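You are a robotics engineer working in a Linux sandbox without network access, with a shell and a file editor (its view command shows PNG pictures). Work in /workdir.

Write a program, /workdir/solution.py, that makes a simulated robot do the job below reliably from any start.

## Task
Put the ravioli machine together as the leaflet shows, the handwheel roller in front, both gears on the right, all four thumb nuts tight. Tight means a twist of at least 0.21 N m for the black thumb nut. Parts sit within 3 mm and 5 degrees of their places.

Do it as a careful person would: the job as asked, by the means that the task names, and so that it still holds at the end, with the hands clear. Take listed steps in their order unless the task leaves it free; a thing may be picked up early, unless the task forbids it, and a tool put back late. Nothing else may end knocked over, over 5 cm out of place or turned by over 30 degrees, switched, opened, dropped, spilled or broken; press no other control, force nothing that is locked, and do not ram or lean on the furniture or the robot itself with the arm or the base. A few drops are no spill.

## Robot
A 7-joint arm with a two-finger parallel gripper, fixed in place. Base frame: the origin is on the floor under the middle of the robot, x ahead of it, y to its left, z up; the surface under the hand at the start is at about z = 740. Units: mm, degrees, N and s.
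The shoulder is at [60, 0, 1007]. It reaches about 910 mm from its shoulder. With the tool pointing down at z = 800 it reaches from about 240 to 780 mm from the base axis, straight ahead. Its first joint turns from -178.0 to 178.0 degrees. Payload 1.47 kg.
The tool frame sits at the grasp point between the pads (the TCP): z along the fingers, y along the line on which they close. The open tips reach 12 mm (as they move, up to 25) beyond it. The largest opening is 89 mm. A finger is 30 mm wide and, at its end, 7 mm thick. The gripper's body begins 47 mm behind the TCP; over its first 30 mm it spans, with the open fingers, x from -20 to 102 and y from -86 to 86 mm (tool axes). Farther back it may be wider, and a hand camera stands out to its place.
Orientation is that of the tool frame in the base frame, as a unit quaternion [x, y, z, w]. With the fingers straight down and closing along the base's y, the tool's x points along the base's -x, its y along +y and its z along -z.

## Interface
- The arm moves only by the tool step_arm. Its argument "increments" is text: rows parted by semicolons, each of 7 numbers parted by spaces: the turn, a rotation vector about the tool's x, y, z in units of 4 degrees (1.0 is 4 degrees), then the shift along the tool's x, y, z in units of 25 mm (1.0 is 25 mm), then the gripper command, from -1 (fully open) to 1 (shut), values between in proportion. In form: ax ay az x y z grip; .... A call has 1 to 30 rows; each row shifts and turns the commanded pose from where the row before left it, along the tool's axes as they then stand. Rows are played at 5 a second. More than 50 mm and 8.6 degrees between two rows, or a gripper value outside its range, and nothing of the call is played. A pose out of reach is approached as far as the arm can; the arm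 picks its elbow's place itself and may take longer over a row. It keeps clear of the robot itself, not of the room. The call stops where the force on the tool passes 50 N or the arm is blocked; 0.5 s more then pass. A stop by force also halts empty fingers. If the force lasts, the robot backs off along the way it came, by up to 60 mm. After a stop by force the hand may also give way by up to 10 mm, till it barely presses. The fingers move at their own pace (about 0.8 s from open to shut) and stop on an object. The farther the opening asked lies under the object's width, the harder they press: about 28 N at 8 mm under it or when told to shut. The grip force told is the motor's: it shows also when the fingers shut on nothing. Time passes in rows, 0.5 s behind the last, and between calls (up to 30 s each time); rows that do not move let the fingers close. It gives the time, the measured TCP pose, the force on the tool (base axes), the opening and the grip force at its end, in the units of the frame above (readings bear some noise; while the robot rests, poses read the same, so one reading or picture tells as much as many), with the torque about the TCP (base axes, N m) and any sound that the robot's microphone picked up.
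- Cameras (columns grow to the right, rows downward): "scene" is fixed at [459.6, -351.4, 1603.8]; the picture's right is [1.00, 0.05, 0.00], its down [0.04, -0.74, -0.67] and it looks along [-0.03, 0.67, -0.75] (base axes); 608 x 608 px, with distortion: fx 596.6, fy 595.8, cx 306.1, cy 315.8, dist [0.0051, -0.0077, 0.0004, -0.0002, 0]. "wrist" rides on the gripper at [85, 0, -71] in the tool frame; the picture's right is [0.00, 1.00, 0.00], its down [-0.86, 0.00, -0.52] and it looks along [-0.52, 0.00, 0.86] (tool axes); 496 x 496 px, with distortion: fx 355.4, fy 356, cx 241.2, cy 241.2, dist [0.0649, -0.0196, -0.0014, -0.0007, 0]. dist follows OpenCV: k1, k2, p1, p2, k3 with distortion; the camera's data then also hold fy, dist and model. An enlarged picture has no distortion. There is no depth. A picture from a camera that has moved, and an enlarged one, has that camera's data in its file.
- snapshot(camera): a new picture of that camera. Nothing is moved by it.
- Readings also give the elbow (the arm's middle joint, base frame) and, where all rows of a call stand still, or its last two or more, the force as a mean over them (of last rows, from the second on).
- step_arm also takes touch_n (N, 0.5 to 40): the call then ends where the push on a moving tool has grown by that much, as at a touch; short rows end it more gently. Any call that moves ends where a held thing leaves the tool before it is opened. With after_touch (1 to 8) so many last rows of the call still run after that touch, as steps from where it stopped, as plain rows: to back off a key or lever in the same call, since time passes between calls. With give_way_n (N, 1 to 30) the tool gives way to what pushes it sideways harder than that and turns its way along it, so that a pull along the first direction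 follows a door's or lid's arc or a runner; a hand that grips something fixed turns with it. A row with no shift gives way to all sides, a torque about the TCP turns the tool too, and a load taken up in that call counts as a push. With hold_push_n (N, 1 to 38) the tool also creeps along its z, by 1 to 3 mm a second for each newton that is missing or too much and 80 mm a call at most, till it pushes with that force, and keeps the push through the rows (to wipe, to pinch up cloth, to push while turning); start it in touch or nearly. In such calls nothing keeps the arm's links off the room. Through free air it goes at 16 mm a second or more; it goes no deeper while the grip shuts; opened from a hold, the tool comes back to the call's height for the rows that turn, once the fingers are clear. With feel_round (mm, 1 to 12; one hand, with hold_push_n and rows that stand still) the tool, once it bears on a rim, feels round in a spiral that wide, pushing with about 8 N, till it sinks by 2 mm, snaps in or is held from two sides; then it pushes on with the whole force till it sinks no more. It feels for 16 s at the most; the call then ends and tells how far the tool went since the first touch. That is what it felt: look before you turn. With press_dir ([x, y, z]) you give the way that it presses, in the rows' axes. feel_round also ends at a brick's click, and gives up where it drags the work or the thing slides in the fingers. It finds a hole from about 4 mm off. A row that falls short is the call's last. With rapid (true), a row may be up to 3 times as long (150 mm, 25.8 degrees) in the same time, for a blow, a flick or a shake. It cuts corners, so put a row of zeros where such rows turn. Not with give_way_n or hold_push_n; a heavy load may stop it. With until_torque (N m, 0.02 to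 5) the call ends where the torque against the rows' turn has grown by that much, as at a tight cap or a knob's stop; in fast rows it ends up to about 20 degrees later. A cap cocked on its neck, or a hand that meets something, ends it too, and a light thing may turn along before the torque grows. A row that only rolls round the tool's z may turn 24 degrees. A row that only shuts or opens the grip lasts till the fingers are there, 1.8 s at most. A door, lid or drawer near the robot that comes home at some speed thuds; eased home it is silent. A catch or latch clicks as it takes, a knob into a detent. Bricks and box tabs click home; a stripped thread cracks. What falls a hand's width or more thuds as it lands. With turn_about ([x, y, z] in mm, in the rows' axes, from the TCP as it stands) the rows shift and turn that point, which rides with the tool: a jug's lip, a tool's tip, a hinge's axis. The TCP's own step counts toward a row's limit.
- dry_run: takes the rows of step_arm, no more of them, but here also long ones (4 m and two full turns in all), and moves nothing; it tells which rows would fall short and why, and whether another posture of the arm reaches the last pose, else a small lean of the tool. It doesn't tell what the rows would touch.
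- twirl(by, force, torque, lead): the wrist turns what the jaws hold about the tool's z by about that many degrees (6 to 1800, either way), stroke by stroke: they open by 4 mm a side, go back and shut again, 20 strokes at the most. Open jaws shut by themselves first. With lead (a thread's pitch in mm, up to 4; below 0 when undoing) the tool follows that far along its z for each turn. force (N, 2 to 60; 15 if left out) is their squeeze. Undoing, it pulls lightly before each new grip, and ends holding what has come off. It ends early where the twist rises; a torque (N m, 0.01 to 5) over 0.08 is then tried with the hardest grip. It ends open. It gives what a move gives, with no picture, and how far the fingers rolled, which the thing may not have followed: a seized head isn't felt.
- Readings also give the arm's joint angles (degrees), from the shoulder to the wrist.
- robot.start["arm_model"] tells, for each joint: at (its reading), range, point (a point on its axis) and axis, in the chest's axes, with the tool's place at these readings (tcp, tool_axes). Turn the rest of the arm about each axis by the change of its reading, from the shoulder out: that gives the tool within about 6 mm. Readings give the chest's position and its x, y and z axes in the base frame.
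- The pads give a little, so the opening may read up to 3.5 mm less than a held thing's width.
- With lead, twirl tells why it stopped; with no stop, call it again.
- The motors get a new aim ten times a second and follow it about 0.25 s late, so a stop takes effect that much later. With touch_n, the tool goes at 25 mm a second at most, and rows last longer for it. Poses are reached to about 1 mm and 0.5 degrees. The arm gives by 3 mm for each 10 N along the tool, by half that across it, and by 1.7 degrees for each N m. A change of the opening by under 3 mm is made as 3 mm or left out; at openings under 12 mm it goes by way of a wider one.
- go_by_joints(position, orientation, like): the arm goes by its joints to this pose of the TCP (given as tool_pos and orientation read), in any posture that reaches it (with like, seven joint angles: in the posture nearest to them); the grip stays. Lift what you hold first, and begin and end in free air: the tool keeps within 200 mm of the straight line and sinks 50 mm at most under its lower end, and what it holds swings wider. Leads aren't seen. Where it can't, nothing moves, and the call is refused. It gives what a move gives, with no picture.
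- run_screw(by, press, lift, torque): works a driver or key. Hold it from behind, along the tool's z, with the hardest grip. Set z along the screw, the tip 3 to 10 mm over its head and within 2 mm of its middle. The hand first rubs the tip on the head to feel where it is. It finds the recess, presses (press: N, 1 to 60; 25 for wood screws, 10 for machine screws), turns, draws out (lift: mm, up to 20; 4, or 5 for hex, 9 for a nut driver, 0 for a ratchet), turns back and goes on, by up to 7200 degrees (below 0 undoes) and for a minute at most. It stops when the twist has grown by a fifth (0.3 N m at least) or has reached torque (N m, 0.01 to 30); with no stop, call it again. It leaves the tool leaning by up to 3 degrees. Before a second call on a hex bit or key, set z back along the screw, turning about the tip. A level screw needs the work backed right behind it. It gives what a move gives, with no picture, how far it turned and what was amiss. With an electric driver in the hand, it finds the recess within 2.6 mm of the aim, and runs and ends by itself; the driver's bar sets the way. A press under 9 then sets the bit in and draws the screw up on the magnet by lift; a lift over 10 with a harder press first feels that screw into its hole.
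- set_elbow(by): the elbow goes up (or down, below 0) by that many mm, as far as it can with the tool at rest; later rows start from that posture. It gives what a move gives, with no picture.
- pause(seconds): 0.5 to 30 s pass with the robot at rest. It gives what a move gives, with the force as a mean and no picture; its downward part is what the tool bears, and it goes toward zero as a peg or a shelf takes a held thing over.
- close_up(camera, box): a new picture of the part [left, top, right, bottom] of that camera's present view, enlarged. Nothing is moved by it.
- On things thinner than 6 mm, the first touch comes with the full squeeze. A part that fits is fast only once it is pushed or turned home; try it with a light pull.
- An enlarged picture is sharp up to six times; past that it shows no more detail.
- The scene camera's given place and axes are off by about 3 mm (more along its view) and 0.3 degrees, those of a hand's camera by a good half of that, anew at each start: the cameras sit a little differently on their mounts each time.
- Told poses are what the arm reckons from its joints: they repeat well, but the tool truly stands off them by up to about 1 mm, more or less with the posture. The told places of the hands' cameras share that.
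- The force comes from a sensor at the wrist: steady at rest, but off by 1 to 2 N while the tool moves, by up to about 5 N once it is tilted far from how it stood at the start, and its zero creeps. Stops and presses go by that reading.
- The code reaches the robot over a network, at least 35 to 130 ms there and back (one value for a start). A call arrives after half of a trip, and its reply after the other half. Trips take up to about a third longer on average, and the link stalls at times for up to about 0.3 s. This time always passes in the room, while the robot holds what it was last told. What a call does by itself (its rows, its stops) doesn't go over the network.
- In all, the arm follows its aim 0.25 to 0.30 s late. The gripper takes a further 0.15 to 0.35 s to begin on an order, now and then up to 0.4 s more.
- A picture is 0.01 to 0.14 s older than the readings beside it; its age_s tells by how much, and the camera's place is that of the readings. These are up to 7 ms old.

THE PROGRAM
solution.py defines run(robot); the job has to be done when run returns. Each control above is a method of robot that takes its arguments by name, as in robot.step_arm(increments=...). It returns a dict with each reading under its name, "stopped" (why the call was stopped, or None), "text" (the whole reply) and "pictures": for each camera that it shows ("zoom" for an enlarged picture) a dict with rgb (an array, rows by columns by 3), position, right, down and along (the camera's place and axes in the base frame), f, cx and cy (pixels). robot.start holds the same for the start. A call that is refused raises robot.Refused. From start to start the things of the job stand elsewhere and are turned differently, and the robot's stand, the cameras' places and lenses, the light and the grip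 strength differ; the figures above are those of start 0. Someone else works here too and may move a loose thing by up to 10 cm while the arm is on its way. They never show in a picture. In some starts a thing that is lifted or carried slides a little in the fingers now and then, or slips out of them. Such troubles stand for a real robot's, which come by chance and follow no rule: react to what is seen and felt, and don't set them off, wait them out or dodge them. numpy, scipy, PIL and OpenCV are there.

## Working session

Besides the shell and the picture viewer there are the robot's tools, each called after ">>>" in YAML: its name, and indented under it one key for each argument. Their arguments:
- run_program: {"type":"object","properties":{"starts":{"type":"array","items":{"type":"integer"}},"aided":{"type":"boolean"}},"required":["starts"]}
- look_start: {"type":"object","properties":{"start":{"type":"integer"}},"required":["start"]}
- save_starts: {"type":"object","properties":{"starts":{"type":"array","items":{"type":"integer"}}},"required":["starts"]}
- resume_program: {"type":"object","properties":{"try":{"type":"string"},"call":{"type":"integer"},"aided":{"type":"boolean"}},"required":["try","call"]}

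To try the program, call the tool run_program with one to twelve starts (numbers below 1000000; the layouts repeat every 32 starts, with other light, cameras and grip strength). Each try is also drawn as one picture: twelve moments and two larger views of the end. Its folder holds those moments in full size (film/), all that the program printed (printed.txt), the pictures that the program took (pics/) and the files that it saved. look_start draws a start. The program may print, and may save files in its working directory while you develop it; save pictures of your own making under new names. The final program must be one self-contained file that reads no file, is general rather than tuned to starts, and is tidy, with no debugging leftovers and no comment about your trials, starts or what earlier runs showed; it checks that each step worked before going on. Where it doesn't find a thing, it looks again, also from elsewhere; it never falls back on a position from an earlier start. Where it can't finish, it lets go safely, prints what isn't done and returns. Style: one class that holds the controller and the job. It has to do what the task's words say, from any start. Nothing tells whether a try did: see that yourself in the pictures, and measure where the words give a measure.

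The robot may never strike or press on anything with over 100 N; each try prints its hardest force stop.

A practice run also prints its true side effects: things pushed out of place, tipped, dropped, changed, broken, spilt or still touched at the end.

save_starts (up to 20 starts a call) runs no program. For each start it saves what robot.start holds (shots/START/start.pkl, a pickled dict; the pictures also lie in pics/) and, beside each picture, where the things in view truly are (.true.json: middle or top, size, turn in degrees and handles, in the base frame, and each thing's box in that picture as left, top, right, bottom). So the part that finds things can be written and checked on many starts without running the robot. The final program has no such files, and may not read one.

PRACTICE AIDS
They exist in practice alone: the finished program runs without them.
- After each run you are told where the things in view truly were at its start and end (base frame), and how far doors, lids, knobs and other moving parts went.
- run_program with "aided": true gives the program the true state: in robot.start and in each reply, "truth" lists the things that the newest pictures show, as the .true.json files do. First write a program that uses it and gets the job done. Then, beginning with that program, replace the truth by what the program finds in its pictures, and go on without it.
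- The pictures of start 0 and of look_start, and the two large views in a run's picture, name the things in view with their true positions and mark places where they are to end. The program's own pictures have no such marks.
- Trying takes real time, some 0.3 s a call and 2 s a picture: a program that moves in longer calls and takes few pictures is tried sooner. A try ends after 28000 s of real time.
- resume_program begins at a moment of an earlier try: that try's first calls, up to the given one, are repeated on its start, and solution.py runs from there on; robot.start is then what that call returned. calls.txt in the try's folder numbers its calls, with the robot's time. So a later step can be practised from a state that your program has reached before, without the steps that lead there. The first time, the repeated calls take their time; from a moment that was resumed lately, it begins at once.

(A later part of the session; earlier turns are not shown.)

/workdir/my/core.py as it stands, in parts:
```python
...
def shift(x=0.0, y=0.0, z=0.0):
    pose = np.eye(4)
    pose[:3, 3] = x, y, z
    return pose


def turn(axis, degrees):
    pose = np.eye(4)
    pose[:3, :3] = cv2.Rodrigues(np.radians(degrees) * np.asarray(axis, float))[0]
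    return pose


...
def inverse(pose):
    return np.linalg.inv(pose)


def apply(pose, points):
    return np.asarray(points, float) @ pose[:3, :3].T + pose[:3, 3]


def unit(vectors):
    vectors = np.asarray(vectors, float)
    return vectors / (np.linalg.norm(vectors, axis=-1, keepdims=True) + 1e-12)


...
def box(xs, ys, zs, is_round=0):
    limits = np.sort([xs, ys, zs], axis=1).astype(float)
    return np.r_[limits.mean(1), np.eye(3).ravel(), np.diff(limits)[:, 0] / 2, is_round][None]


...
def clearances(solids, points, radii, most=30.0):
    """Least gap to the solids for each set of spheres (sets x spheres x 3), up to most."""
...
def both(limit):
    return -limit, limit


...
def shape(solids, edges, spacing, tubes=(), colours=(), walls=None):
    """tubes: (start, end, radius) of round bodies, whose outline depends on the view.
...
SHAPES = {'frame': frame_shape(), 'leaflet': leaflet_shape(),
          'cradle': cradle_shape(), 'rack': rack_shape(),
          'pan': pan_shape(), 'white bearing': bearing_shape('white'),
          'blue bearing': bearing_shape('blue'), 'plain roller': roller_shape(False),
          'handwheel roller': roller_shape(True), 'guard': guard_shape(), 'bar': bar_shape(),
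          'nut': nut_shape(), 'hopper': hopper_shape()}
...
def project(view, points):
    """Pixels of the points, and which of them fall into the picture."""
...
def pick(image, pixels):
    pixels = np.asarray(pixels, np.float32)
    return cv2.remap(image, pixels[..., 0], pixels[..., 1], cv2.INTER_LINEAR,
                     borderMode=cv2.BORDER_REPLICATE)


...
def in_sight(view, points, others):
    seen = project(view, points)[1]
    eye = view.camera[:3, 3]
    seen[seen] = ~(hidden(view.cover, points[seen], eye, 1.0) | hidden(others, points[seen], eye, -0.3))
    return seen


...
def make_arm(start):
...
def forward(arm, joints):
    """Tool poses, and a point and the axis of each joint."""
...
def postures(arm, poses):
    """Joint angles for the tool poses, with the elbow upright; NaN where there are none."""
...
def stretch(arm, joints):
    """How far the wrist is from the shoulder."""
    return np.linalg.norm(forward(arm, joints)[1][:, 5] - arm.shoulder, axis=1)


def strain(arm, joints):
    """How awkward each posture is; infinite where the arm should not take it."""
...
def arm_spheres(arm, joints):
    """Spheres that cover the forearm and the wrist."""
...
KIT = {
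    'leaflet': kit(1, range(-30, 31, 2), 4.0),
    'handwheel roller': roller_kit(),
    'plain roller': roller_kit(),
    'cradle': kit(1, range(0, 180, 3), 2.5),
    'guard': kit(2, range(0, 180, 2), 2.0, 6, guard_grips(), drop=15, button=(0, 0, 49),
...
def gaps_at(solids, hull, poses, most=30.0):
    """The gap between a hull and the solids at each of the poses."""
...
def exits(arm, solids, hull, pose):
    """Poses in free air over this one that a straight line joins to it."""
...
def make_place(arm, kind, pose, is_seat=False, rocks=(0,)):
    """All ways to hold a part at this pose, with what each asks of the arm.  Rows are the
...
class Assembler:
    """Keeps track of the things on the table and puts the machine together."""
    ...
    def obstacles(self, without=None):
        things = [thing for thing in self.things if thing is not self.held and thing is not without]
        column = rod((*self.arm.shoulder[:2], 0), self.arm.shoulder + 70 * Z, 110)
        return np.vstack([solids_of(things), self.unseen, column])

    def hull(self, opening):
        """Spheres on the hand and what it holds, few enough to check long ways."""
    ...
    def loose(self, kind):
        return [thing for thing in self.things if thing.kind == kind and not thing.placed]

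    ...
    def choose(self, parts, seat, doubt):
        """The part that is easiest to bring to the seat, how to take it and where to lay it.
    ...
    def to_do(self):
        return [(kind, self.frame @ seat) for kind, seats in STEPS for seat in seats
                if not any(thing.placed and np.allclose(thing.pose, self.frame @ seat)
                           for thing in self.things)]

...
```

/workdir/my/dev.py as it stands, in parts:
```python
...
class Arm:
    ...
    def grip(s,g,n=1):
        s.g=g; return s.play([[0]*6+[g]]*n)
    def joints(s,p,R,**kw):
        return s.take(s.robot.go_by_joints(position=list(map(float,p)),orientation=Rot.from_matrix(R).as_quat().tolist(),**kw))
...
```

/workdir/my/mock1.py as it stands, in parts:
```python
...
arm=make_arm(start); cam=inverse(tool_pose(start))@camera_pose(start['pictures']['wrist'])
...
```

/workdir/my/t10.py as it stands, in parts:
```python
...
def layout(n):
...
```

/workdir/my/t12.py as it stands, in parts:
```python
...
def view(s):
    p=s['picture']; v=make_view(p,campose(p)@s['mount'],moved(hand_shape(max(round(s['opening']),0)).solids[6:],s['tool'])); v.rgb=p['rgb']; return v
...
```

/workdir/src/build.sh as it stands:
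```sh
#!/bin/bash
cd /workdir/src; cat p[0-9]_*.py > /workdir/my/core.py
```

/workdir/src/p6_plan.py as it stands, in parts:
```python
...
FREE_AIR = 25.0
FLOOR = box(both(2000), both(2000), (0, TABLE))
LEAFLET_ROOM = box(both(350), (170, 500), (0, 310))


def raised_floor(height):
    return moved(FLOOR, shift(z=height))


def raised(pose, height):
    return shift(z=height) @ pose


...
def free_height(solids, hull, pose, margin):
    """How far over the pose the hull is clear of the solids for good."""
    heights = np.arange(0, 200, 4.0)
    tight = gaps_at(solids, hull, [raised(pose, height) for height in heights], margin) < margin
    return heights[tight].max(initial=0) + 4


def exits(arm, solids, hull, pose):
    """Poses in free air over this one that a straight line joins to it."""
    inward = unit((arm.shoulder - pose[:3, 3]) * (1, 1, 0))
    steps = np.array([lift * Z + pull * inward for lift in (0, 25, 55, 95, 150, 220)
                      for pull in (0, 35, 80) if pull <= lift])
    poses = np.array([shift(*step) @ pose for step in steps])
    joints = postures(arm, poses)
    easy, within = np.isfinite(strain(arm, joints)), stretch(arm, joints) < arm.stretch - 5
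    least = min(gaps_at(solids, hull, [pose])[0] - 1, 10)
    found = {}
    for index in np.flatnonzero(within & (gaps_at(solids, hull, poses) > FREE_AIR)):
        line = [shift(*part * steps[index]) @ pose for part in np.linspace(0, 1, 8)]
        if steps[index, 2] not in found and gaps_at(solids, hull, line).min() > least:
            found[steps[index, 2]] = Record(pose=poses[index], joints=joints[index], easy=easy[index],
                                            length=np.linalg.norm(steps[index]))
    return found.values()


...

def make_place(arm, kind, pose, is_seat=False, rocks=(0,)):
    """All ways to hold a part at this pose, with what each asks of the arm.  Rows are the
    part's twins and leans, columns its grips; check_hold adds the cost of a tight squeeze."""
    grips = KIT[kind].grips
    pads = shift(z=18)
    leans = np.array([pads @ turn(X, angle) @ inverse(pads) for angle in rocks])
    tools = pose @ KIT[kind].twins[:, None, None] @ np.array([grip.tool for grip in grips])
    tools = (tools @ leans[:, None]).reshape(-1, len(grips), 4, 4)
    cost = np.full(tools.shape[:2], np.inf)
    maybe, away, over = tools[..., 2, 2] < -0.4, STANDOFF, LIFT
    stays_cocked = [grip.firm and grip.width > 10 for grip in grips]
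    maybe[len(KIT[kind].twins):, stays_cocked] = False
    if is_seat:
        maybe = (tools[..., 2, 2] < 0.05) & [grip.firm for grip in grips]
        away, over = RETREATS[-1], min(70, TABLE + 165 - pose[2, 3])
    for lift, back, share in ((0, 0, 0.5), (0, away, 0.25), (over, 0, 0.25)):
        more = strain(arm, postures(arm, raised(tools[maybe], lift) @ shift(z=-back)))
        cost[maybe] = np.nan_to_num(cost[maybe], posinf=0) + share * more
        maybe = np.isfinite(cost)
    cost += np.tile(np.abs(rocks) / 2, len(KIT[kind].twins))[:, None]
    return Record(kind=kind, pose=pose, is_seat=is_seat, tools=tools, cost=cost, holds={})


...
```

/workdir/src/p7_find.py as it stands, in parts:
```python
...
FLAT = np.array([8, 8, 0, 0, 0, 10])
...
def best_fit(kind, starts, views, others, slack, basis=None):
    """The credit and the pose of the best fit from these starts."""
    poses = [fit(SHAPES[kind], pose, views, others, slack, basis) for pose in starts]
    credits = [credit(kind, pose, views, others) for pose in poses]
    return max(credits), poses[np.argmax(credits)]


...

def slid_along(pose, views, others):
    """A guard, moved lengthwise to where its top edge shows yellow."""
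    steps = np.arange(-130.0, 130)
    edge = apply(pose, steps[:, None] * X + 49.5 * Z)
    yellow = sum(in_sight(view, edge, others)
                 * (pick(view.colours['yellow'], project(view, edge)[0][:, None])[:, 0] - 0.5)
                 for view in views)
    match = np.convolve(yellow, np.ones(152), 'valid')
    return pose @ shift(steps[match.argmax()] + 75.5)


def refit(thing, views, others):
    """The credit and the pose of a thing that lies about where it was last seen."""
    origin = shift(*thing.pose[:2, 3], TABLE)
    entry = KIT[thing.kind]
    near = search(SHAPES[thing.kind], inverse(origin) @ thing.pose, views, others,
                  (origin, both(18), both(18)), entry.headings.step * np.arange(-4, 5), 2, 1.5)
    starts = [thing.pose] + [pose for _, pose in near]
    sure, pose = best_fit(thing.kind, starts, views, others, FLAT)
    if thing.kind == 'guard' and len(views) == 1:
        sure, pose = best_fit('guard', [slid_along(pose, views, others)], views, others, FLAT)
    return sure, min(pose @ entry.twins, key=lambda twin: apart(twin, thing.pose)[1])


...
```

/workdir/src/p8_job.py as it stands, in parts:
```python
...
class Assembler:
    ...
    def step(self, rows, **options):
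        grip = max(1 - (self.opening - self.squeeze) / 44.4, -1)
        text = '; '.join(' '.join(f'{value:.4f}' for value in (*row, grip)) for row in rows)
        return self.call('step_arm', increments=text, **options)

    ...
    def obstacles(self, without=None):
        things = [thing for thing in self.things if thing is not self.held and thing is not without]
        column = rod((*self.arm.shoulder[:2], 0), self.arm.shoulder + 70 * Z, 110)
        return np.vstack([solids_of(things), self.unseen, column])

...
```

```bash
cd /workdir; my/lg 024 10 205 245; echo; my/lg 024 2 | head -50
```

```text
   #205 529s go_by [-410.5 -182.4  129.2] F[-0.3 -0.5 -0.2] w34.3 
line_up moved [ 0.6  1.2 -0.0] [-0.0  0.0 -0.1] credit 0.62 TRUE-ours [ 0.5  0.2 -0.0] tilt 0
   #207 534s step_t [-410.8 -180.3   39.0] F[-0.1 -0.7 -0.1] w34.3 
   #208 536s step_ [-410.8 -180.4   38.9] F[-0.1 -0.6 -0.2] w24.8 
   #209 538s step_t [-410.6 -180.5   84.3] F[-0.2 -0.8 -0.5] w24.8 
   #210 540s go_by [ 85.5 -26.7 267.9] F[-0.1 -0.4 -0.4] w24.8 
   #211 545s step_t [ 84.4 -26.8 173.0] F[ 0.0 -0.7 -0.3] w24.8 
in hand moved [ 0.0  0.0 -0.0] [-0.0 -0.0  0.0] credit 0.48 TRUE-ours [-0.1 -0.6 -0.0] tilt 0
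frame error [-0.1  0.2  0.1] [-0.0 -0.0  0.0]
   #213 548s step_t [ 84.7 -25.3 153.1] F[-0.2 -0.7 -0.3] w24.8 
   #214 549s step_ [ 84.7 -25.3 153.2] F[-0.2 -0.5 -0.2] w30.4 
   #215 551s step_ [ 85.1 -25.6 243.1] F[-0.2 -0.7 -0.2] w30.4 
frame error [-0.6  0.4 -0.0] [-0.0  0.0 -0.1]
SEEN1 blue bearing off [0.1 0.0 0.1] [-0.1  0.3  0.9] credit 0.51 TRUE-ours [-0.0 -0.5  0.0] tilt 0
== #216 guard -> [-0.0 60.0 68.0]  from [297.3  58.1   6.0] w4 c0.5 tilt8 | seat drop 12.0 tilt0 (7s cpu)
   #217 560s step_ [ 85.1 -25.5 242.9] F[-0.3 -0.8  0.0] w19.5 
   #218 562s go_by [290.9  44.7 160.0] F[-0.3 -1.0  0.0] w19.5 
line_up moved [1.6 0.4 0.0] [ 0.0 -0.0  0.0] credit 0.61 TRUE-ours [ 0.8 -0.3  0.0] tilt 0
   #220 567s step_t [294.6  56.9  71.7] F[ 0.1 -0.9 -0.2] w19.5 
   #221 569s step_ [294.4  56.5  71.8] F[ 0.5 -0.6  0.0] w4.0 
   #222 572s step_t [294.0  56.1 116.4] F[ 0.0 -0.9 -1.7] w4.0 
   #223 573s step_ [294.3  55.9 141.3] F[ 0.0 -0.8 -1.8] w4.0 
   #224 577s go_by [ -0.9  25.0 280.0] F[ 0.0 -0.7 -0.5] w4.0 ['heard: thud']
   #225 581s step_t [  0.6  59.8 225.6] F[ 0.0 -0.6 -0.5] w4.0 
in hand moved [-0.0  0.1 -0.2] [-0.0 -0.0  0.0] credit 0.45 TRUE-ours [-0.8  0.3  0.0] tilt 1
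frame error [ 0.0 -0.1 -0.3] [ 0.0 -0.0 -0.1]
   #227 588s step_t [  0.3  60.2 144.5] F[ 0.0 -0.6 -0.3] w4.0 
   #228 589s step_ [  0.2  60.3 144.7] F[ 0.1 -0.8 -0.1] w12.9 
   #229 592s step_ [  0.0  60.7 234.9] F[ 0.3 -0.5  0.0] w12.9 
frame error [-0.0  0.0 -0.2] [-0.0 -0.0 -0.1]
SEEN1 guard off [0.0 0.1 0.4] [0.0 0.0 0.6] credit 0.49 TRUE-ours [-0.4  0.1  0.0] tilt 0
== #230 guard -> [ -0.0 -60.0  68.0]  from [316.1  93.7   6.0] w4 c0.5 tilt14 | seat drop 12.0 tilt0 (3s cpu)
   #231 600s go_by [303.9  70.2 158.5] F[ 0.0 -0.4 -0.2] w12.9 
   #232 601s step_ [303.5  70.4 158.1] F[ 0.0 -0.5 -0.2] w20.1 
line_up moved [-0.0  0.0  0.0] [ 0.0 -0.0 -0.0] credit 0.01 TRUE-ours [-47.9  -4.3   0.0] tilt 0
Setback: the guard is not where it was.
RECOVER spot [316.1  93.7   6.0] truth [268  89  31]/0
   #235 603s go_by [288.1  62.4 234.0] F[-0.3 -1.1 -0.9] w20.1 
   #236 604s step_ [287.8  63.0 234.0] F[ 0.0 -0.5 -0.4] w88.1 
   #238 607s go_by [346.0  61.7 233.2] F[ 0.1 -0.6 -0.4] w88.1 
gather 2 views 1s: gua[268  89   6] lacking []
== #239 guard -> [ -0.0 -60.0  68.0]  from [268.2  88.6   6.0] w4 c2.2 tilt30 | seat drop 12.0 tilt30 (4s cpu)
   #240 615s step_ [345.9  61.7 233.6] F[ 0.1 -0.4 -0.4] w19.5 
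   #241 618s go_by [288.7  43.9 154.0] F[-0.2 -0.7 -0.7] w19.5 
line_up moved [-19.5  -0.3   0.0] [-0.0 -0.0 -0.2] credit 0.64 TRUE-ours [-8.4 18.4  0.0] tilt 0
== #242 guard -> [ -0.0 -60.0  68.0]  from [276.7  71.0   6.0] w4 c1.3 tilt15 | seat drop 12.0 tilt15 (4s cpu)
   #243 627s go_by [287.5  48.2 161.6] F[ 0.0 -0.5 -0.6] w19.5 
line_up moved [20.3  0.2  0.0] [ 0.0  0.0 -0.0] credit 0.69 TRUE-ours [ 0.2  0.1 -0.0] tilt 0
== #244 guard -> [ -0.0 -60.0  68.0]  from [268.1  89.3   6.0] w4 c2.2 tilt30 | seat drop 12.0 tilt30 (4s cpu)
   #245 635s go_by [288.4  44.2 154.2] F[ 0.0 -0.4 -0.6] w19.5 
line_up moved [-19.2  -0.3   0.0] [-0.0 -0.0  0.0] credit 0.61 TRUE-ours [-8.0 17.4  0.0] tilt 0
== #246 guard -> [ -0.0 -60.0  68.0]  from [276.3  72.0   6.0] w4 c1.3 tilt15 | seat drop 12.0 tilt15 (5s cpu)

frame [531.0 388.1 740.0] [ -0.0  -0.0 -45.1] mount [ 1.4  1.3 -2.2] [-0.1  0.1 -0.0]
== #23 pan -> [0.0 0.0 8.0]  from [ 375.6 -140.6   -0.0] w3 c0.0 tilt0 | seat drop 0.0 tilt0 (0s cpu)
line_up moved [-1.8  1.8  0.0] [ 0.0 -0.0 -0.5] credit 0.57 TRUE-ours [ 0.7 -1.8  0.0] tilt 0
in hand moved [ 0.0 -0.0  1.3] [-0.0 -0.0  0.0] credit 0.37 TRUE-ours [0.0 0.3 0.1] tilt 1
SEEN1 pan off [ 0.2 -0.0 -0.2] [ 0.2 -0.1 -0.8] credit 0.51 TRUE-ours [ 0.1 -0.1  0.0] tilt 0
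== #45 white bearing -> [-85.0  26.5  76.0]  from [-199.3  -60.4    0.0] w25 c0.0 tilt0 | seat drop 0.0 tilt0 (3s cpu)
line_up moved [-0.5  0.6  0.0] [-0.0 -0.0  0.3] credit 0.57 TRUE-ours [-0.7 -0.1  0.0] tilt 0
in hand moved [-0.0  0.1  0.1] [-0.0 -0.3  0.0] credit 0.42 TRUE-ours [-0.3  0.3 -0.2] tilt 0
SEEN1 white bearing off [ 0.1  0.0 -0.1] [-0.1  0.3  0.1] credit 0.52 TRUE-ours [-0.6  0.8  0.0] tilt 0
== #60 white bearing -> [-85.0 -26.5  76.0]  from [-347.6  -69.6    0.0] w25 c0.0 tilt0 | seat drop 0.0 tilt0 (2s cpu)
line_up moved [0.4 0.7 0.0] [-0.0 -0.0 -0.3] credit 0.55 TRUE-ours [-0.4 -0.6  0.0] tilt 0
in hand moved [0.0 0.1 0.0] [-0.0 -0.0  0.0] credit 0.35 TRUE-ours [-0.2  0.6  0.1] tilt 0
SEEN1 white bearing off [0.1 0.0 0.9] [-0.0  0.4 -0.8] credit 0.55 TRUE-ours [-0.4  0.1  0.0] tilt 0
== #74 white bearing -> [85.0 26.5 76.0]  from [-321.2 -222.6    0.0] w25 c0.0 tilt0 | seat drop 0.0 tilt0 (2s cpu)
line_up moved [ 0.8 -0.8  0.0] [ 0.0  0.0 -1.6] credit 0.64 TRUE-ours [-1.3 -0.7  0.0] tilt 0
in hand moved [-0.0  0.1 -0.4] [-0.0 -0.2  0.0] credit 0.38 TRUE-ours [-0.5  0.1  0.1] tilt 0
SEEN1 white bearing off [0.1 0.0 0.3] [-0.1  0.4 -0.8] credit 0.49 TRUE-ours [-0.2  0.5  0.0] tilt 0
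== #88 white bearing -> [ 85.0 -26.5  76.0]  from [-79.1 121.7   0.0] w33 c2.8 tilt5 | STAGE drop 0.0 tilt0 (16s cpu)
line_up moved [0.5 0.7 0.0] [-0.0 -0.0  0.3] credit 0.43 TRUE-ours [-0.8 -0.4  0.0] tilt 0
Setback: there is no free way for the hand.
RECOVER spot [-79.2 121.2  45.2] truth [85 27 87]/0 [-85 -26  87]/0 [-86  27  87]/0 [-82 121  56]/0
== #105 white bearing -> [ 85.0 -26.5  76.0]  from [-81.2 120.9   0.1] w25 c1.0 tilt5 | seat drop 0.0 tilt0 (1s cpu)
line_up moved [ 0.4  0.0 -0.0] [-0.0  0.0 -0.9] credit 0.48 TRUE-ours [-0.7  0.3 -0.1] tilt 0
Setback: there is no free way for the hand.
RECOVER spot [-83.2 122.3  45.3] truth [85 27 87]/0 [-85 -26  87]/0 [-86  27  87]/0 [-82 121  56]/0
== #116 white bearing -> [ 85.0 -26.5  76.0]  from [-83.6 123.5   0.0] w25 c0.0 tilt5 | seat drop 0.0 tilt0 (1s cpu)
Setback: there is no free way for the hand.
RECOVER spot [-83.6 123.5   0.0] truth [85 27 87]/0 [-85 -26  87]/0 [-86  27  87]/0 [-83 121  11]/0
== #117 white bearing -> [ 85.0 -26.5  76.0]  from [-83.6 123.5   0.0] w25 c0.0 tilt5 | seat drop 0.0 tilt0 (1s cpu)
Setback: there is no free way for the hand.
RECOVER spot [-83.6 123.5   0.0] truth [85 27 87]/0 [-85 -26  87]/0 [-86  27  87]/0 [-83 121  11]/0
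== #118 white bearing -> [ 85.0 -26.5  76.0]  from [-83.6 123.5   0.0] w25 c0.0 tilt5 | seat drop 0.0 tilt0 (1s cpu)
Setback: there is no free way for the hand.
RECOVER spot [-83.6 123.5   0.0] truth [85 27 87]/0 [-85 -26  87]/0 [-86  27  87]/0 [-83 121  11]/0
== #119 white bearing -> [ 85.0 -26.5  76.0]  from [-83.6 123.5   0.0] w25 c1.0 tilt10 | seat drop 0.0 tilt0 (1s cpu)
Setback: there is no free way for the hand.
RECOVER spot [-83.6 123.5   0.0] truth [85 27 87]/0 [-85 -26  87]/0 [-86  27  87]/0 [-83 121  11]/0
== #120 white bearing -> [ 85.0 -26.5  76.0]  from [-83.6 123.5   0.0] w25 c0.5 tilt10 | seat drop 0.0 tilt0 (1s cpu)
Setback: there is no free way for the hand.
RECOVER spot [-83.6 123.5   0.0] truth [85 27 87]/0 [-85 -26  87]/0 [-86  27  87]/0 [-83 121  11]/0
== #121 white bearing -> [ 85.0 -26.5  76.0]  from [-83.6 123.5   0.0] w25 c0.0 tilt5 | seat drop 0.0 tilt0 (1s cpu)
Setback: there is no free way for the hand.
RECOVER spot [-83.6 123.5   0.0] truth [85 27 87]/0 [-85 -26  87]/0 [-86  27  87]/0 [-83 121  11]/0
== #122 white bearing -> [ 85.0 -26.5  76.0]  from [-83.6 123.5   0.0] w25 c0.0 tilt5 | seat drop 0.0 tilt0 (1s cpu)
Setback: there is no free way for the hand.
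RECOVER spot [-83.6 123.5   0.0] truth [85 27 87]/0 [-85 -26  87]/0 [-86  27  87]/0 [-83 121  11]/0
== #123 white bearing -> [ 85.0 -26.5  76.0]  from [-83.6 123.5   0.0] w25 c1.0 tilt10 | seat drop 0.0 tilt0 (1s cpu)
Setback: there is no free way for the hand.
RECOVER spot [-83.6 123.5   0.0] truth [85 27 87]/0 [-85 -26  87]/0 [-86  27  87]/0 [-83 121  11]/0
== #124 white bearing -> [ 85.0 -26.5  76.0]  from [-83.6 123.5   0.0] w25 c0.0 tilt10 | seat drop 0.0 tilt0 (1s cpu)
```

```bash
cd /workdir; ls runs/024_start0/state* runs/024_start12/state* runs/024_start2/state* | xargs -n1 basename | tr '\n' ' '; cat > my/t16.py <<'EOF'
import sys; sys.path.insert(0,'/workdir/my')
import pickle, numpy as np, core as C
np.set_printoptions(precision=1,suppress=True,linewidth=200)
def load(run,n):
    d=C.Assembler.__new__(C.Assembler); vars(d).update(pickle.load(open(f'/workdir/runs/{run}/state_{n:03d}.pkl','rb'))); return d
if __name__=='__main__':
    import glob
    f=sorted(glob.glob('/workdir/runs/024_start0/state_*'))[-1]; d=load('024_start0',int(f[-7:-4]))
    q=np.array(d.state['joint angles']); print(q, d.tool[:3,3], d.arm.shoulder, d.arm.limits.T)
    solids=np.vstack([d.obstacles(),C.FLOOR]); hull=d.hull(d.opening)
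    print('gap',C.gaps_at(solids,hull,[d.tool]),'arm',C.clearances(solids,*C.arm_spheres(d.arm,q[None])), C.postures(d.arm,d.tool[None]))
    for e in C.exits(d.arm,solids,hull,d.tool): print(e.length,e.joints,e.easy,C.clearances(solids,*C.arm_spheres(d.arm,e.joints[None])))
EOF
python3 my/t16.py; cat my/t10.py | head -60
```

```text
state_021.pkl state_042.pkl state_056.pkl state_069.pkl state_081.pkl state_095.pkl state_111.pkl state_127.pkl state_145.pkl state_146.pkl state_147.pkl state_148.pkl state_149.pkl state_150.pkl state_151.pkl state_152.pkl state_153.pkl state_154.pkl state_155.pkl state_021.pkl state_043.pkl state_058.pkl state_071.pkl state_086.pkl state_100.pkl state_113.pkl state_128.pkl state_148.pkl state_167.pkl state_186.pkl state_205.pkl state_214.pkl state_233.pkl state_247.pkl state_261.pkl state_273.pkl state_287.pkl state_302.pkl state_308.pkl state_313.pkl state_318.pkl state_323.pkl state_328.pkl state_333.pkl state_338.pkl state_343.pkl state_348.pkl state_353.pkl state_358.pkl state_023.pkl state_045.pkl state_060.pkl state_074.pkl state_088.pkl state_105.pkl state_116.pkl state_117.pkl state_118.pkl state_119.pkl state_120.pkl state_121.pkl state_122.pkl state_123.pkl state_124.pkl state_125.pkl [ 52.7  25.5   2.3 165.7   8.3 -78.9 -89. ] [341.1 337.5 874.9] [  59.9    0.1 1007. ] [[-175. -116. -175.   -3. -175.  -95. -175.]
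 [ 175.  118.  175.  181.  175.  178.  175.]]
gap [30.] arm [-1.1] [[ 54.7  25.5   0.  165.7   7.8 -78.8 -88. ]]
0.0 [ 54.7  25.5   0.  165.7   7.8 -78.8 -88. ] True [-1.]
25.0 [ 55.1  17.4   0.  167.9   8.3 -73.  -88.8] True [-16.3]
55.0 [ 55.6   7.2   0.  169.9   9.3 -64.9 -90.1] True [-31.]
95.0 [ 56.7  -6.1   0.  171.2  11.9 -53.1 -92.9] True [-42.]
150.0 [  60.2  -21.8    0.   169.8   21.4  -37.1 -101.7] True [-27.4]
222.76669409945464 [ 37.4 -46.9   0.  167.9 -45.5 -11.9 -48.2] True [4.3]
"""offline planner test on the detected layouts"""
from data import *
def layout(n):
    T=pickle.load(open(f'/workdir/my/things{n}.pkl','rb')); F=T[0].pose
    T=[Record(kind=t.kind,pose=t.pose,placed=False) for t in T]
    G=[t for t in T if t.kind=='guard']; rack=[t for t in T if t.kind=='rack'][0]
    if apart(G[0].pose,G[1].pose)[0]<20:
        a=inverse(rack.pose)@G[0].pose; G[1].pose=rack.pose@shift(0,-2*a[1,3],0)@a
    if not [t for t in T if t.kind=='plain roller']:
        h=[t for t in T if t.kind=='handwheel roller'][0]; T.append(Record(kind='plain roller',pose=h.pose@shift(0,80,0),placed=False))
    return T,F
def describe(h):
    z=h.tool[:3,2]; return 'w%d c%.1f tilt%d drop%d'%(h.grip.width,h.grip.cost,np.degrees(np.arccos(min(1,-z[2]))),h.drop)
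def main(n):
    T,F=layout(n); arm=make_arm(pickle.load(open(f'/workdir/shots/{n}/start.pkl','rb')))
    region=cv2.convexHull(np.array([t.pose[:2,3] for t in T],np.float32))[:,0]
    base=rod((60,0,0),(60,0,1100),110)
    for kind,seats in STEPS:
        for seat in seats:
            t0=time.time(); s=''
            for leg in range(4):
                loose=[t for t in T if t.kind==kind and not t.placed]
                if not loose: s+=' NONE'; break
                best=(np.inf,)
                for staged in (0,1):
                    for part in loose:
                        solids=np.vstack([base,solids_of([t for t in T if t is not part])])
                        goal=make_place(arm,kind,F@seat@KIT[kind].landing,True)
                        src=make_place(arm,kind,part.pose,rocks=KIT[kind].rocks)
                        r=plan(arm,solids,src,stages_for(arm,solids,kind,region) if staged else [],goal,best[0])
                        if r[0]<best[0]: best=(*r,part)
                    if best[0]<14: break
                if len(best)==1: s+=' FAIL'; loose[0].pose=F@seat; loose[0].placed=True; break
                c,take,lay,part=best
                s+=' [%.1f d%d %s -> %s]'%(c,np.linalg.norm(part.pose[:2,3]-(60,0)),describe(take),describe(lay))
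                if lay.is_seat: part.pose=F@seat; part.placed=True; break
                part.pose=lay.tool@inverse(lay.grip.tool); s+=' STAGE'
            print(n,kind[:6],'%.1fs'%(time.time()-t0),s,flush=True)
if __name__=='__main__':
    for n in map(int,sys.argv[1:]): main(n)
```

```bash
cd /workdir/my; cat > t17.py <<'EOF'
from t10 import *
for n in range(16):
    T,F=layout(n); arm=make_arm(pickle.load(open(f'/workdir/shots/{n}/start.pkl','rb')))
    s=''
    for g in [t for t in T if t.kind=='guard']:
        grips=KIT['guard'].grips
        tools=(g.pose@KIT['guard'].twins[:,None,None]@np.array([x.tool for x in grips])).reshape(-1,4,4)
        tools=tools[tools[:,2,2]<-0.4]
        # wrist excess without IK
        def excess(tools):
            w=tools[:,:3,3]-247*tools[:,:3,2]-arm.shoulder
            z=tools[:,:3,2]; d=w/np.linalg.norm(w,axis=1,keepdims=True); o=unit(d-(d*z).sum(1,keepdims=True)*z)
            return np.linalg.norm(w-76*o,axis=1)-arm.stretch
        e=np.maximum(excess(tools),excess(shift(z=20)@tools))
        out=unit((g.pose[:3,3]-arm.shoulder)*(1,1,0))
        p=make_place(arm,'guard',g.pose,rocks=KIT['guard'].rocks)
        ok=np.isfinite(p.cost).any(1).reshape(-1,2).any(1)
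        s+='  d%d ang%2d excess %4d minrock %s'%(np.linalg.norm(g.pose[:2,3]-(60,0)),np.degrees(np.arccos(abs(out@g.pose[:3,0]))),e.min(),np.abs(KIT['guard'].rocks)[ok].min() if ok.any() else None)
    far={k:int(max(np.linalg.norm(t.pose[:2,3]-(60,0)) for t in T if t.kind==k)) for k in KIT if any(t.kind==k for t in T)}
    print(n,s,max(far.items(),key=lambda x:x[1] if x[0]!='leaflet' else 0))
EOF
python3 t17.py; ls /workdir/runs/024_start10/ | head -80 | tr '\n' ' '
```

```text
0   d638 ang70 excess -122 minrock 0  d675 ang71 excess  -83 minrock 0 ('blue bearing', 805)
1   d566 ang67 excess -202 minrock 0  d529 ang65 excess -242 minrock 0 ('hopper', 733)
2   d734 ang75 excess  -12 minrock 0  d695 ang74 excess  -52 minrock 0 ('hopper', 869)
3   d564 ang62 excess -221 minrock 0  d599 ang64 excess -181 minrock 0 ('white bearing', 783)
4   d619 ang64 excess -165 minrock 0  d629 ang62 excess -163 minrock 0 ('hopper', 834)
5   d540 ang57 excess -265 minrock 0  d574 ang59 excess -225 minrock 0 ('hopper', 752)
6   d609 ang79 excess -125 minrock 0  d649 ang80 excess  -84 minrock 0 ('blue bearing', 737)
7   d666 ang65 excess -114 minrock 0  d703 ang67 excess  -74 minrock 0 ('plain roller', 786)
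8   d611 ang67 excess -160 minrock 0  d648 ang68 excess -120 minrock 0 ('hopper', 784)
9   d549 ang70 excess -206 minrock 0  d586 ang71 excess -166 minrock 0 ('hopper', 711)
10   d732 ang86 excess    8 minrock 0  d772 ang87 excess   48 minrock 8 ('blue bearing', 786)
11   d695 ang62 excess -102 minrock 0  d730 ang63 excess  -64 minrock 0 ('guard', 730)
12   d771 ang44 excess -102 minrock 0  d800 ang46 excess  -67 minrock 0 ('hopper', 854)
13   d613 ang82 excess -114 minrock 0  d572 ang82 excess -156 minrock 0 ('hopper', 757)
14   d624 ang54 excess -203 minrock 0  d661 ang55 excess -163 minrock 0 ('hopper', 800)
15   d634 ang78 excess -102 minrock 0  d594 ang78 excess -142 minrock 0 ('plain roller', 661)
calls.txt film film.png log.txt n024_line_pan.jpg n031_held_pan.jpg n043_seen_pan.jpg n047_line_whitebearing.jpg n053_held_whitebearing.jpg n057_seen_whitebearing.jpg n060_line_whitebearing.jpg n066_held_whitebearing.jpg n070_seen_whitebearing.jpg n073_line_whitebearing.jpg n080_held_whitebearing.jpg n085_seen_whitebearing.jpg n089_line_whitebearing.jpg n096_held_whitebearing.jpg n102_line_whitebearing.jpg n108_held_whitebearing.jpg n113_seen_whitebearing.jpg n118_line_plainroller.jpg n125_held_plainroller.jpg n129_seen_plainroller.jpg n133_line_handwheelroller.jpg n140_held_handwheelroller.jpg n144_seen_handwheelroller.jpg n148_seen_handwheelroller.jpg n151_line_bluebearing.jpg n157_held_bluebearing.jpg n161_seen_bluebearing.jpg n164_line_bluebearing.jpg n171_held_bluebearing.jpg n175_seen_bluebearing.jpg n179_line_bluebearing.jpg n186_held_bluebearing.jpg n190_seen_bluebearing.jpg n193_line_bluebearing.jpg n200_held_bluebearing.jpg n206_line_bluebearing.jpg n212_held_bluebearing.jpg n216_seen_bluebearing.jpg n219_line_guard.jpg n226_held_guard.jpg n230_seen_guard.jpg n233_line_guard.jpg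 n239_gather.jpg n242_line_guard.jpg n244_line_guard.jpg n246_line_guard.jpg n248_line_guard.jpg n250_line_guard.jpg n252_line_guard.jpg n254_line_guard.jpg n256_line_guard.jpg n258_line_guard.jpg n260_line_guard.jpg n262_line_guard.jpg pics printed.txt shots.pkl solution.py state_021.pkl state_043.pkl state_057.pkl state_070.pkl state_085.pkl state_099.pkl state_113.pkl state_129.pkl state_148.pkl state_161.pkl state_175.pkl state_190.pkl state_203.pkl state_216.pkl state_230.pkl state_239.pkl state_242.pkl state_244.pkl 
```

```bash
cd /workdir/runs/024_start10; python3 -c "
import cv2,numpy as np
a=[cv2.resize(cv2.imread(f),(620,620),interpolation=cv2.INTER_AREA) for f in ('n242_line_guard.jpg','n244_line_guard.jpg')]
cv2.imwrite('/workdir/my/a.png',np.hstack(a))"
```

```text
(no output)
```

View /workdir/my/a.png

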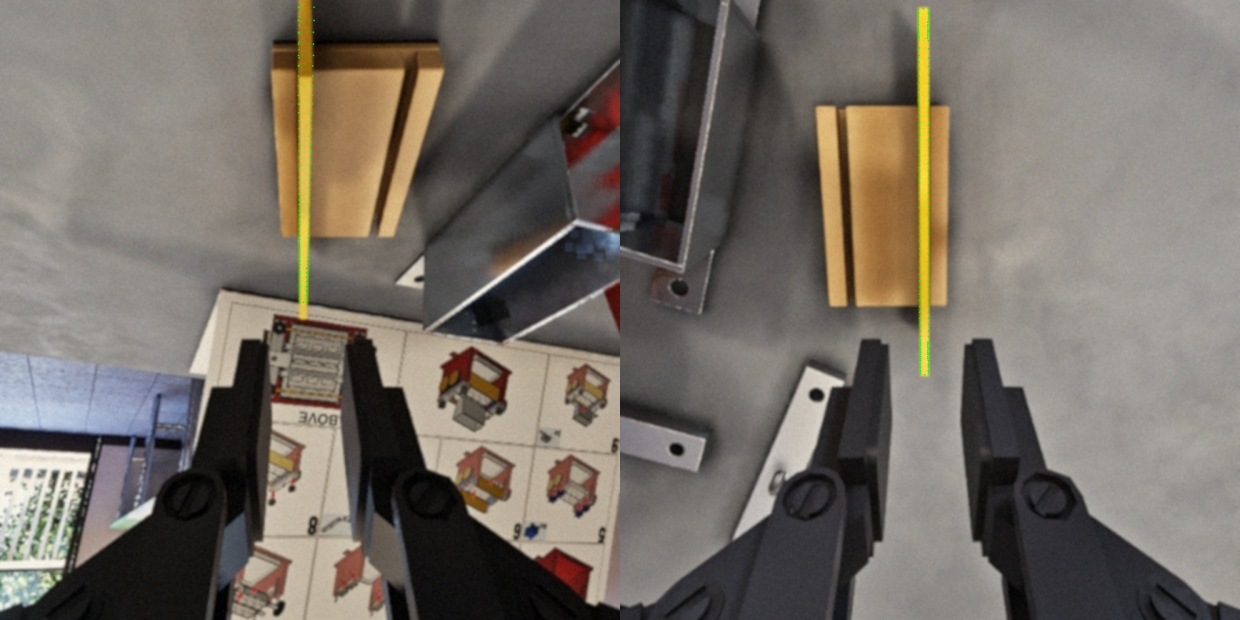

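```bash
cd /workdir/src; python3 - <<'EOF'
import re
p=open('p6_plan.py').read()
a=p.index('def exits('); b=p.index('def make_place(')
new='''def stepped_out(arm, pose, step):
    lift, back, pull, lean = step
    inward = unit((arm.shoulder - pose[:3, 3]) * (1, 1, 0))
    moved_pose = turn(np.cross(Z, inward), lean) @ pose
    moved_pose[:3, 3] = pose[:3, 3] + lift * Z - back * pose[:3, 2] + pull * inward
    return moved_pose


def exits(arm, solids, hull, pose):
    """Poses in free air that a straight move joins to this one: a few at a time, ever farther."""
    def margins(poses):
        joints = postures(arm, np.array(poses))
        known = np.nan_to_num(joints)
        spare = np.where(np.isnan(joints[:, 0]), -np.inf, arm.stretch - stretch(arm, known))
        return joints, np.c_[gaps_at(solids, hull, poses), spare,
                             clearances(solids, *arm_spheres(arm, known))]

    least = np.minimum(margins([pose])[1][0] - 1, (10, 4, 5))
    lengths = np.abs(STEPS_OUT) @ (1, 1.5, 1.2, 4)
    for low, high in itertools.pairwise((-1, 0, 30, 60, 100, 160, 230, 320, 450, 800)):
        chosen = np.flatnonzero((low < lengths) & (lengths <= high))
        chosen = chosen[np.argsort((lengths - 1.1 * STEPS_OUT[:, 0])[chosen])]
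        poses = [stepped_out(arm, pose, step) for step in STEPS_OUT[chosen]]
        joints, room = margins(poses)
        easy = np.isfinite(strain(arm, joints))
        clear = (index for index in np.flatnonzero((room > (FREE_AIR, 4, 5)).all(1))
                 if (margins([stepped_out(arm, pose, part * STEPS_OUT[chosen[index]])
                              for part in np.linspace(0.1, 0.9, 7)])[1] >= least).all())
        yield [Record(pose=poses[index], joints=joints[index], easy=easy[index],
                      length=lengths[chosen[index]]) for index in itertools.islice(clear, 2)]


def free_swing(arm, solids, hull, first, last):
    line = np.linspace(first, last, int(np.abs(last - first).max() / 3) + 2)
    return (clearances(solids, *arm_spheres(arm, line)).min() > 5
            and gaps_at(solids, hull, forward(arm, line)[0]).min() > FREE_AIR - 5)


def way_between(arm, solids, hull, pose, goal, joints):
    """The nearest exits from the pose and from the goal that a free swing of the joints links."""
    starts, ends = [], []
    for new_starts, new_ends in zip(exits(arm, solids, hull, pose), exits(arm, solids, hull, goal)):
        new_ends = [end for end in new_ends if end.easy]
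        starts += new_starts
        pairs = [*itertools.product(starts, new_ends), *itertools.product(new_starts, ends)]
        ends += new_ends
        for start, end in sorted(pairs, key=lambda pair: pair[0].length + pair[1].length):
            roll = joints[6] + (start.joints[6] - joints[6] + 180) % 360 - 180
            first = np.r_[start.joints[:6], roll] if start.length else np.array(joints)
            if free_swing(arm, solids, hull, first, end.joints):
                return start, end
    return None


'''
p=p[:a]+new+p[b:]
p=p.replace('''LEAFLET_ROOM = box(both(350), (170, 500), (0, 310))
''','''LEAFLET_ROOM = box(both(350), (170, 500), (0, 310))
# Moves into free air: up, back along the fingers, toward the robot, and leaning outward.
STEPS_OUT = np.array([step for step in itertools.product(
    (0, 25, 55, 95, 150, 220), (0, 45, 100), (0, 35, 80, -40, -90), (0, 15, 35, -20, -45))
    if abs(step[2]) <= step[0] + step[1]])
''')
p=p.replace("cost += np.tile(np.abs(rocks) / 2, len(KIT[kind].twins))[:, None]","cost += np.repeat(np.abs(rocks), len(KIT[kind].twins))[:, None]")
open('p6_plan.py','w').write(p)

p=open('p7_find.py').read()
a=p.index('def slid_along('); b=p.index('def refit(')
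p=p[:a]+'''def slid_along(pose, view, others):
    """An upright guard, moved lengthwise to where its top edge shows yellow.  Between the
    guard and the camera, yellow may as well be its end face."""
    steps, slides = np.arange(-130.0, 130), np.arange(-50.0, 51)[:, None]
    edge = apply(pose, steps[:, None] * X + 49.5 * Z)
    yellow = pick(view.colours['yellow'], project(view, edge)[0][:, None])[:, 0] - 0.5
    yellow *= in_sight(view, edge, others)
    eye = apply(inverse(pose), view.camera[:3, 3])[0]
    between = (steps - slides) * (steps - eye) < 0
    match = np.where(np.abs(steps - slides) < 76, yellow, between * yellow.clip(0))
    return pose @ shift(slides[(match - np.abs(slides) / 5000).sum(1).argmax(), 0])


'''+p[b:]
p=p.replace('''    if thing.kind == 'guard' and len(views) == 1:
        sure, pose = best_fit('guard', [slid_along(pose, views, others)], views, others, FLAT)''','''    if thing.kind == 'guard' and pose[2, 2] > 0.9 and len(views) == 1:
        sure, pose = best_fit('guard', [slid_along(pose, views[0], others)], views, others, FLAT)''')
open('p7_find.py','w').write(p)

p=open('p8_job.py').read()
p=p.replace("self.arm.shoulder + 70 * Z, 110)","self.arm.shoulder + 40 * Z, 75)")
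open('p8_job.py','w').write(p)
EOF
sh build.sh; python3 --version; cd ../my; sed -n 1,40p t12.py; cat mock1.py
```

```text
Python 3.13.15
from data import *
def view(s):
    p=s['picture']; v=make_view(p,campose(p)@s['mount'],moved(hand_shape(max(round(s['opening']),0)).solids[6:],s['tool'])); v.rgb=p['rgb']; return v
def six(P): return np.r_[P[:3,3],rotation_vector(P)]
if __name__=='__main__':
  res={}
  for st in (0,1,6,10):
    S=pickle.load(open(f'/workdir/runs/017_start{st}/shots.pkl','rb')); prev=False
    for s in S:
        held=[t for t in s['things'] if t[3]]
        first=held and not prev; prev=bool(held)
        if not first: continue
        kind,pose=held[0][:2]; v=view(s)
        others=solids_of([Record(kind=t[0],pose=t[1]) for t in s['things'] if not t[3]],'walls')
        T=s['tool']; down=-T[2,:3]; pads=T@shift(z=18)@turn(Y,np.degrees(np.arctan2(down[0],down[2])))
        size=np.linalg.norm(apply(inverse(pads)@pose,SHAPES[kind].points)[:,[0,2]],axis=1).max()
        out=[]
        for slack in ([0.1,0.1,1,0.1,20/size,0.1],):
            ps=[fit(SHAPES[kind],raised(pose,-sag),[v],others,np.array(slack),pads) for sag in (0,4,8)]
            cs=[credit(kind,p,[v],others) for p in ps]
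            d=six(inverse(pads)@ps[0]@inverse(pose)@pads)
            out.append('%s c0 %.2f | %s z %s'%(d,credit(kind,pose,[v],others),np.round(cs,2).tolist(),np.array([six(inverse(pads)@p@inverse(pose)@pads)[2] for p in ps])))
        res.setdefault(kind,[]).append('%d/%d %s'%(st,s['n'],' '.join(out)))
  for k,l in res.items():
    print(k); print('\n'.join(l[:9]))
import os,sys; sys.path.insert(0,'/workdir/my')
import core, devrun, t10
from core import *
import pickle
n=int(sys.argv[1]); os.makedirs('/tmp/mock',exist_ok=True); os.chdir('/tmp/mock')
start=pickle.load(open(f'/workdir/shots/{n}/start.pkl','rb')); T,F=t10.layout(n); T[0].placed=True
arm=make_arm(start); cam=inverse(tool_pose(start))@camera_pose(start['pictures']['wrist'])
class R:
    class Refused(Exception): pass
    def __init__(s): s.start=start; s.P=tool_pose(start); s.q=start['joint angles']; s.w=88; s.t=0; s.want=0
    def rep(s,**k):
        return {'tool_pos':s.P[:3,3].tolist(),'orientation':Rotation.from_matrix(s.P[:3,:3]).as_quat().tolist(),'joint angles':list(s.q),'time_s':s.t,'stopped':None,'text':'','opening':s.w,'wrist_force':[0,0,0],**k}
    def go_by_joints(s,position,orientation,like):
        s.P=tool_pose({'tool_pos':position,'orientation':orientation}); s.t+=1.2+np.abs(np.array(like)-s.q).max()/55; s.q=like; return s.rep()
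    def step_arm(s,increments,touch_n=None,**k):
        rows=[np.array(r.split(),float) for r in increments.split(';')]; assert len(rows)<=30
        for r in rows:
            assert np.linalg.norm(r[3:6])<=2 and np.linalg.norm(r[:3])*4<=8.6 and abs(r[6])<=1
            s.P=s.P@shift(*r[3:6]*25)@turn(r[:3]*4,1); s.t+=max(0.2,np.linalg.norm(r[3:6]) if touch_n else 0)
        s.w=max(44.4*(1-r[6]),s.want); s.t+=0.5
        q=postures(arm,s.P[None])[0]; assert not np.isnan(q).any(); s.q=q
        return s.rep()
    def snapshot(s,camera):
        c=s.P@cam; p=dict(start['pictures']['wrist'],position=c[:3,3],right=c[:3,0],down=c[:3,1],along=c[:3,2])
        return s.rep(pictures={'wrist':p,'scene':start['pictures']['scene']})
    def twirl(s,**k): s.w=43; return s.rep(text='rose to the torque',**{'fingers rolled':1})
core.best_fit=lambda kind,starts,*a,**k:(0.5,starts[0])
core.refit=lambda thing,*a:(0.5,thing.pose)
core.fit=lambda form,pose,*a,**k:pose
core.calibrate=lambda p,v:(F,np.eye(4))
core.search=lambda *a:[(1,F)]
core.find=lambda kind,count,*a:[t for t in T if t.kind==kind and not any(t is o for o in a[2])]
run=devrun.make(core); r=R(); take=run.Dev.take; fa=run.Dev.let_go
def tk(s,part,hold): r.want=hold.grip.width; take(s,part,hold)
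for t in T: t.pushed=False
def lg(s,*a): fa(s,*a); r.want=0
run.Dev.take=tk; run.Dev.let_go=lg; run.Dev.note=lambda *a:None
run(r)
```

```bash
cd /workdir/src; python3 - <<'EOF'
p=open('p6_plan.py').read()
p=p.replace('''    maybe[len(KIT[kind].twins):, stays_cocked] = False
''','''    maybe[np.ix_(rocked > 0, stays_cocked)] = False
''')
p=p.replace('''    cost = np.full(tools.shape[:2], np.inf)
    maybe, away''','''    cost, rocked = np.full(tools.shape[:2], np.inf), np.tile(np.abs(rocks), len(KIT[kind].twins))
    maybe, away''')
p=p.replace("cost += np.repeat(np.abs(rocks), len(KIT[kind].twins))[:, None]","cost += rocked[:, None]")
open('p6_plan.py','w').write(p)
EOF
sh build.sh; cd ../my; sed -i 's/ok=np.isfinite(p.cost).any(1).reshape(-1,2).any(1)/ok=np.isfinite(p.cost).any(1).reshape(2,-1).any(0)/; s/for n in range(16)/for n in (2,10)/' t17.py; python3 t17.py
cat > t18.py <<'EOF'
from t16 import *
import time
def show(d,kind,seat):
    t=time.process_time()
    try:
        a,b,part=d.choose(d.loose(kind),seat,0)
        print(kind,'w',a.grip.width,'c%.1f'%a.grip.cost,'tilt',np.degrees(np.arccos(-a.tool[2,2])).round(),'seat' if b.is_seat else 'STAGE',np.degrees(np.arccos(min(1,-b.tool[2,2]))).round(),'%.1fs'%(time.process_time()-t))
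    except C.Setback as e: print(e); return
    def way(x,y,name):
        t=time.process_time(); q=C.postures(d.arm,x[None])[0]
        w=C.way_between(d.arm,np.vstack([d.obstacles(),C.FLOOR]),d.hull(d.opening),x,y,q)
        print('  ',name,w and (w[0].length,w[1].length,q,w[1].joints),'%.1fs'%(time.process_time()-t))
    d.opening=a.opening; way(d.tool,a.tool@C.shift(z=-90),'to part')
    d.held,d.in_hand,d.opening=part,C.inverse(a.grip.tool),a.grip.width
    place=b.tool@C.inverse(b.grip.tool)
    hover=max(C.free_height(np.vstack([d.obstacles(),C.FLOOR]),C.SHAPES[kind].hull,place,11),b.drop+15)
    way(C.raised(a.tool,45),C.raised(b.tool,hover),'carry')
for run,n in (('024_start12',128),('024_start12',302),('024_start2',88),('024_start2',116),('024_start0',127),('024_start10',216),('024_start10',230)):
    d=load(run,n); print(run,n); show(d,*d.to_do()[0])
EOF
python3 t18.py
```

```text
2   d734 ang75 excess  -12 minrock 0  d695 ang74 excess  -52 minrock 0 ('hopper', 869)
10   d732 ang86 excess    8 minrock 4  d772 ang87 excess   48 minrock 14 ('blue bearing', 786)
024_start12 128
handwheel roller w 52 c1.8 tilt 17.0 seat 76.0 1.1s
   to part (np.float64(0.0), np.float64(25.0), array([ 16. ,  12.1,   0. , 111.8,  10.4,  43.5,  53.9]), array([ 65.3,   7.5,   0. , 120.9, -21.3,  52.2, -54.6])) 0.1s
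   carry None 0.9s
024_start12 302
no blue bearing lies where the hand can take it
024_start2 88
white bearing w 33 c2.8 tilt 5.0 STAGE 0.0 15.3s
   to part (np.float64(0.0), np.float64(137.0), array([ 32.2,  38.6,   0. ,  67.2,   0. ,  74.2, -12.5]), array([  44.7,   46.4,    0. ,   51.5,    3.9,   78.9, -140.7])) 0.2s
   carry (np.float64(192.0), np.float64(137.0), array([  45.3,   65.2,    0. ,   41.1,    4.1,   70.5, -140.7]), array([ 4.5, 24.8,  0. , 98. , -0. , 57.2,  7.5])) 0.5s
024_start2 116
white bearing w 25 c0.0 tilt 5.0 seat 0.0 1.3s
   to part (np.float64(155.0), np.float64(137.0), array([  45.3,   64.5,    0. ,   43.1,    4.4,   69.4, -140.6]), array([  44.9,   47.2,    0. ,   50.4,    4.1,   79.4, -140.2])) 0.2s
   carry (np.float64(152.5), np.float64(55.0), array([  45.5,   66.3,    0. ,   39.2,    4.2,   71.4, -140.2]), array([ 31.1,  25.5,   0. ,  84.1,   0. ,  70.4, -13.7])) 0.2s
024_start0 127
handwheel roller w 52 c0.0 tilt 15.0 seat 67.0 0.6s
   to part (np.float64(0.0), np.float64(25.0), array([ 41.1,  47.6,   0. ,  51.6,  13.5,  96.7, -91.9]), array([ 80.8,  29.5,   0. ,  92.6, -11.7,  45.9, -48.5])) 0.1s
   carry (np.float64(55.0), np.float64(150.0), array([ 79.4,  38.5,   0. ,  89.7, -12.7,  39.8, -48.3]), array([  57.5,   -7.1,    0. ,  152.8,   20.6,  -34.5, -102.4])) 0.4s
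024_start10 216
guard w 4 c0.5 tilt 8.0 seat 0.0 6.3s
   to part (np.float64(0.0), np.float64(0.0), array([35.9, 22.9,  0. , 84.2, -0. , 72.8, -9.2]), array([ 20.6,  49.7,   0. ,  56.8,  -0.5,  65.6, -86.5])) 0.0s
   carry (np.float64(25.0), np.float64(97.0), array([ 20.5,  55.6,   0. ,  53.6,  -0.5,  62.8, -86.6]), array([44.4, 34.3,  0. , 60.7,  0. , 85. , 89.3])) 0.3s
024_start10 230
guard w 4 c0.5 tilt 14.0 seat 0.0 8.5s
   to part (np.float64(0.0), np.float64(0.0), array([44.4, 44.7,  0. , 50.9,  0. , 84.3, 89.6]), array([ 20.5,  51.9,   0. ,  55.3,  -0.9,  58.8, -86.3])) 0.1s
   carry (np.float64(25.0), np.float64(25.0), array([ 20.4,  62.5,   0. ,  43.3,  -0.9,  60.2, -86.4]), array([44.2, 14.1,  0. , 95.4,  0. , 70.5, 89.2])) 0.1s
```

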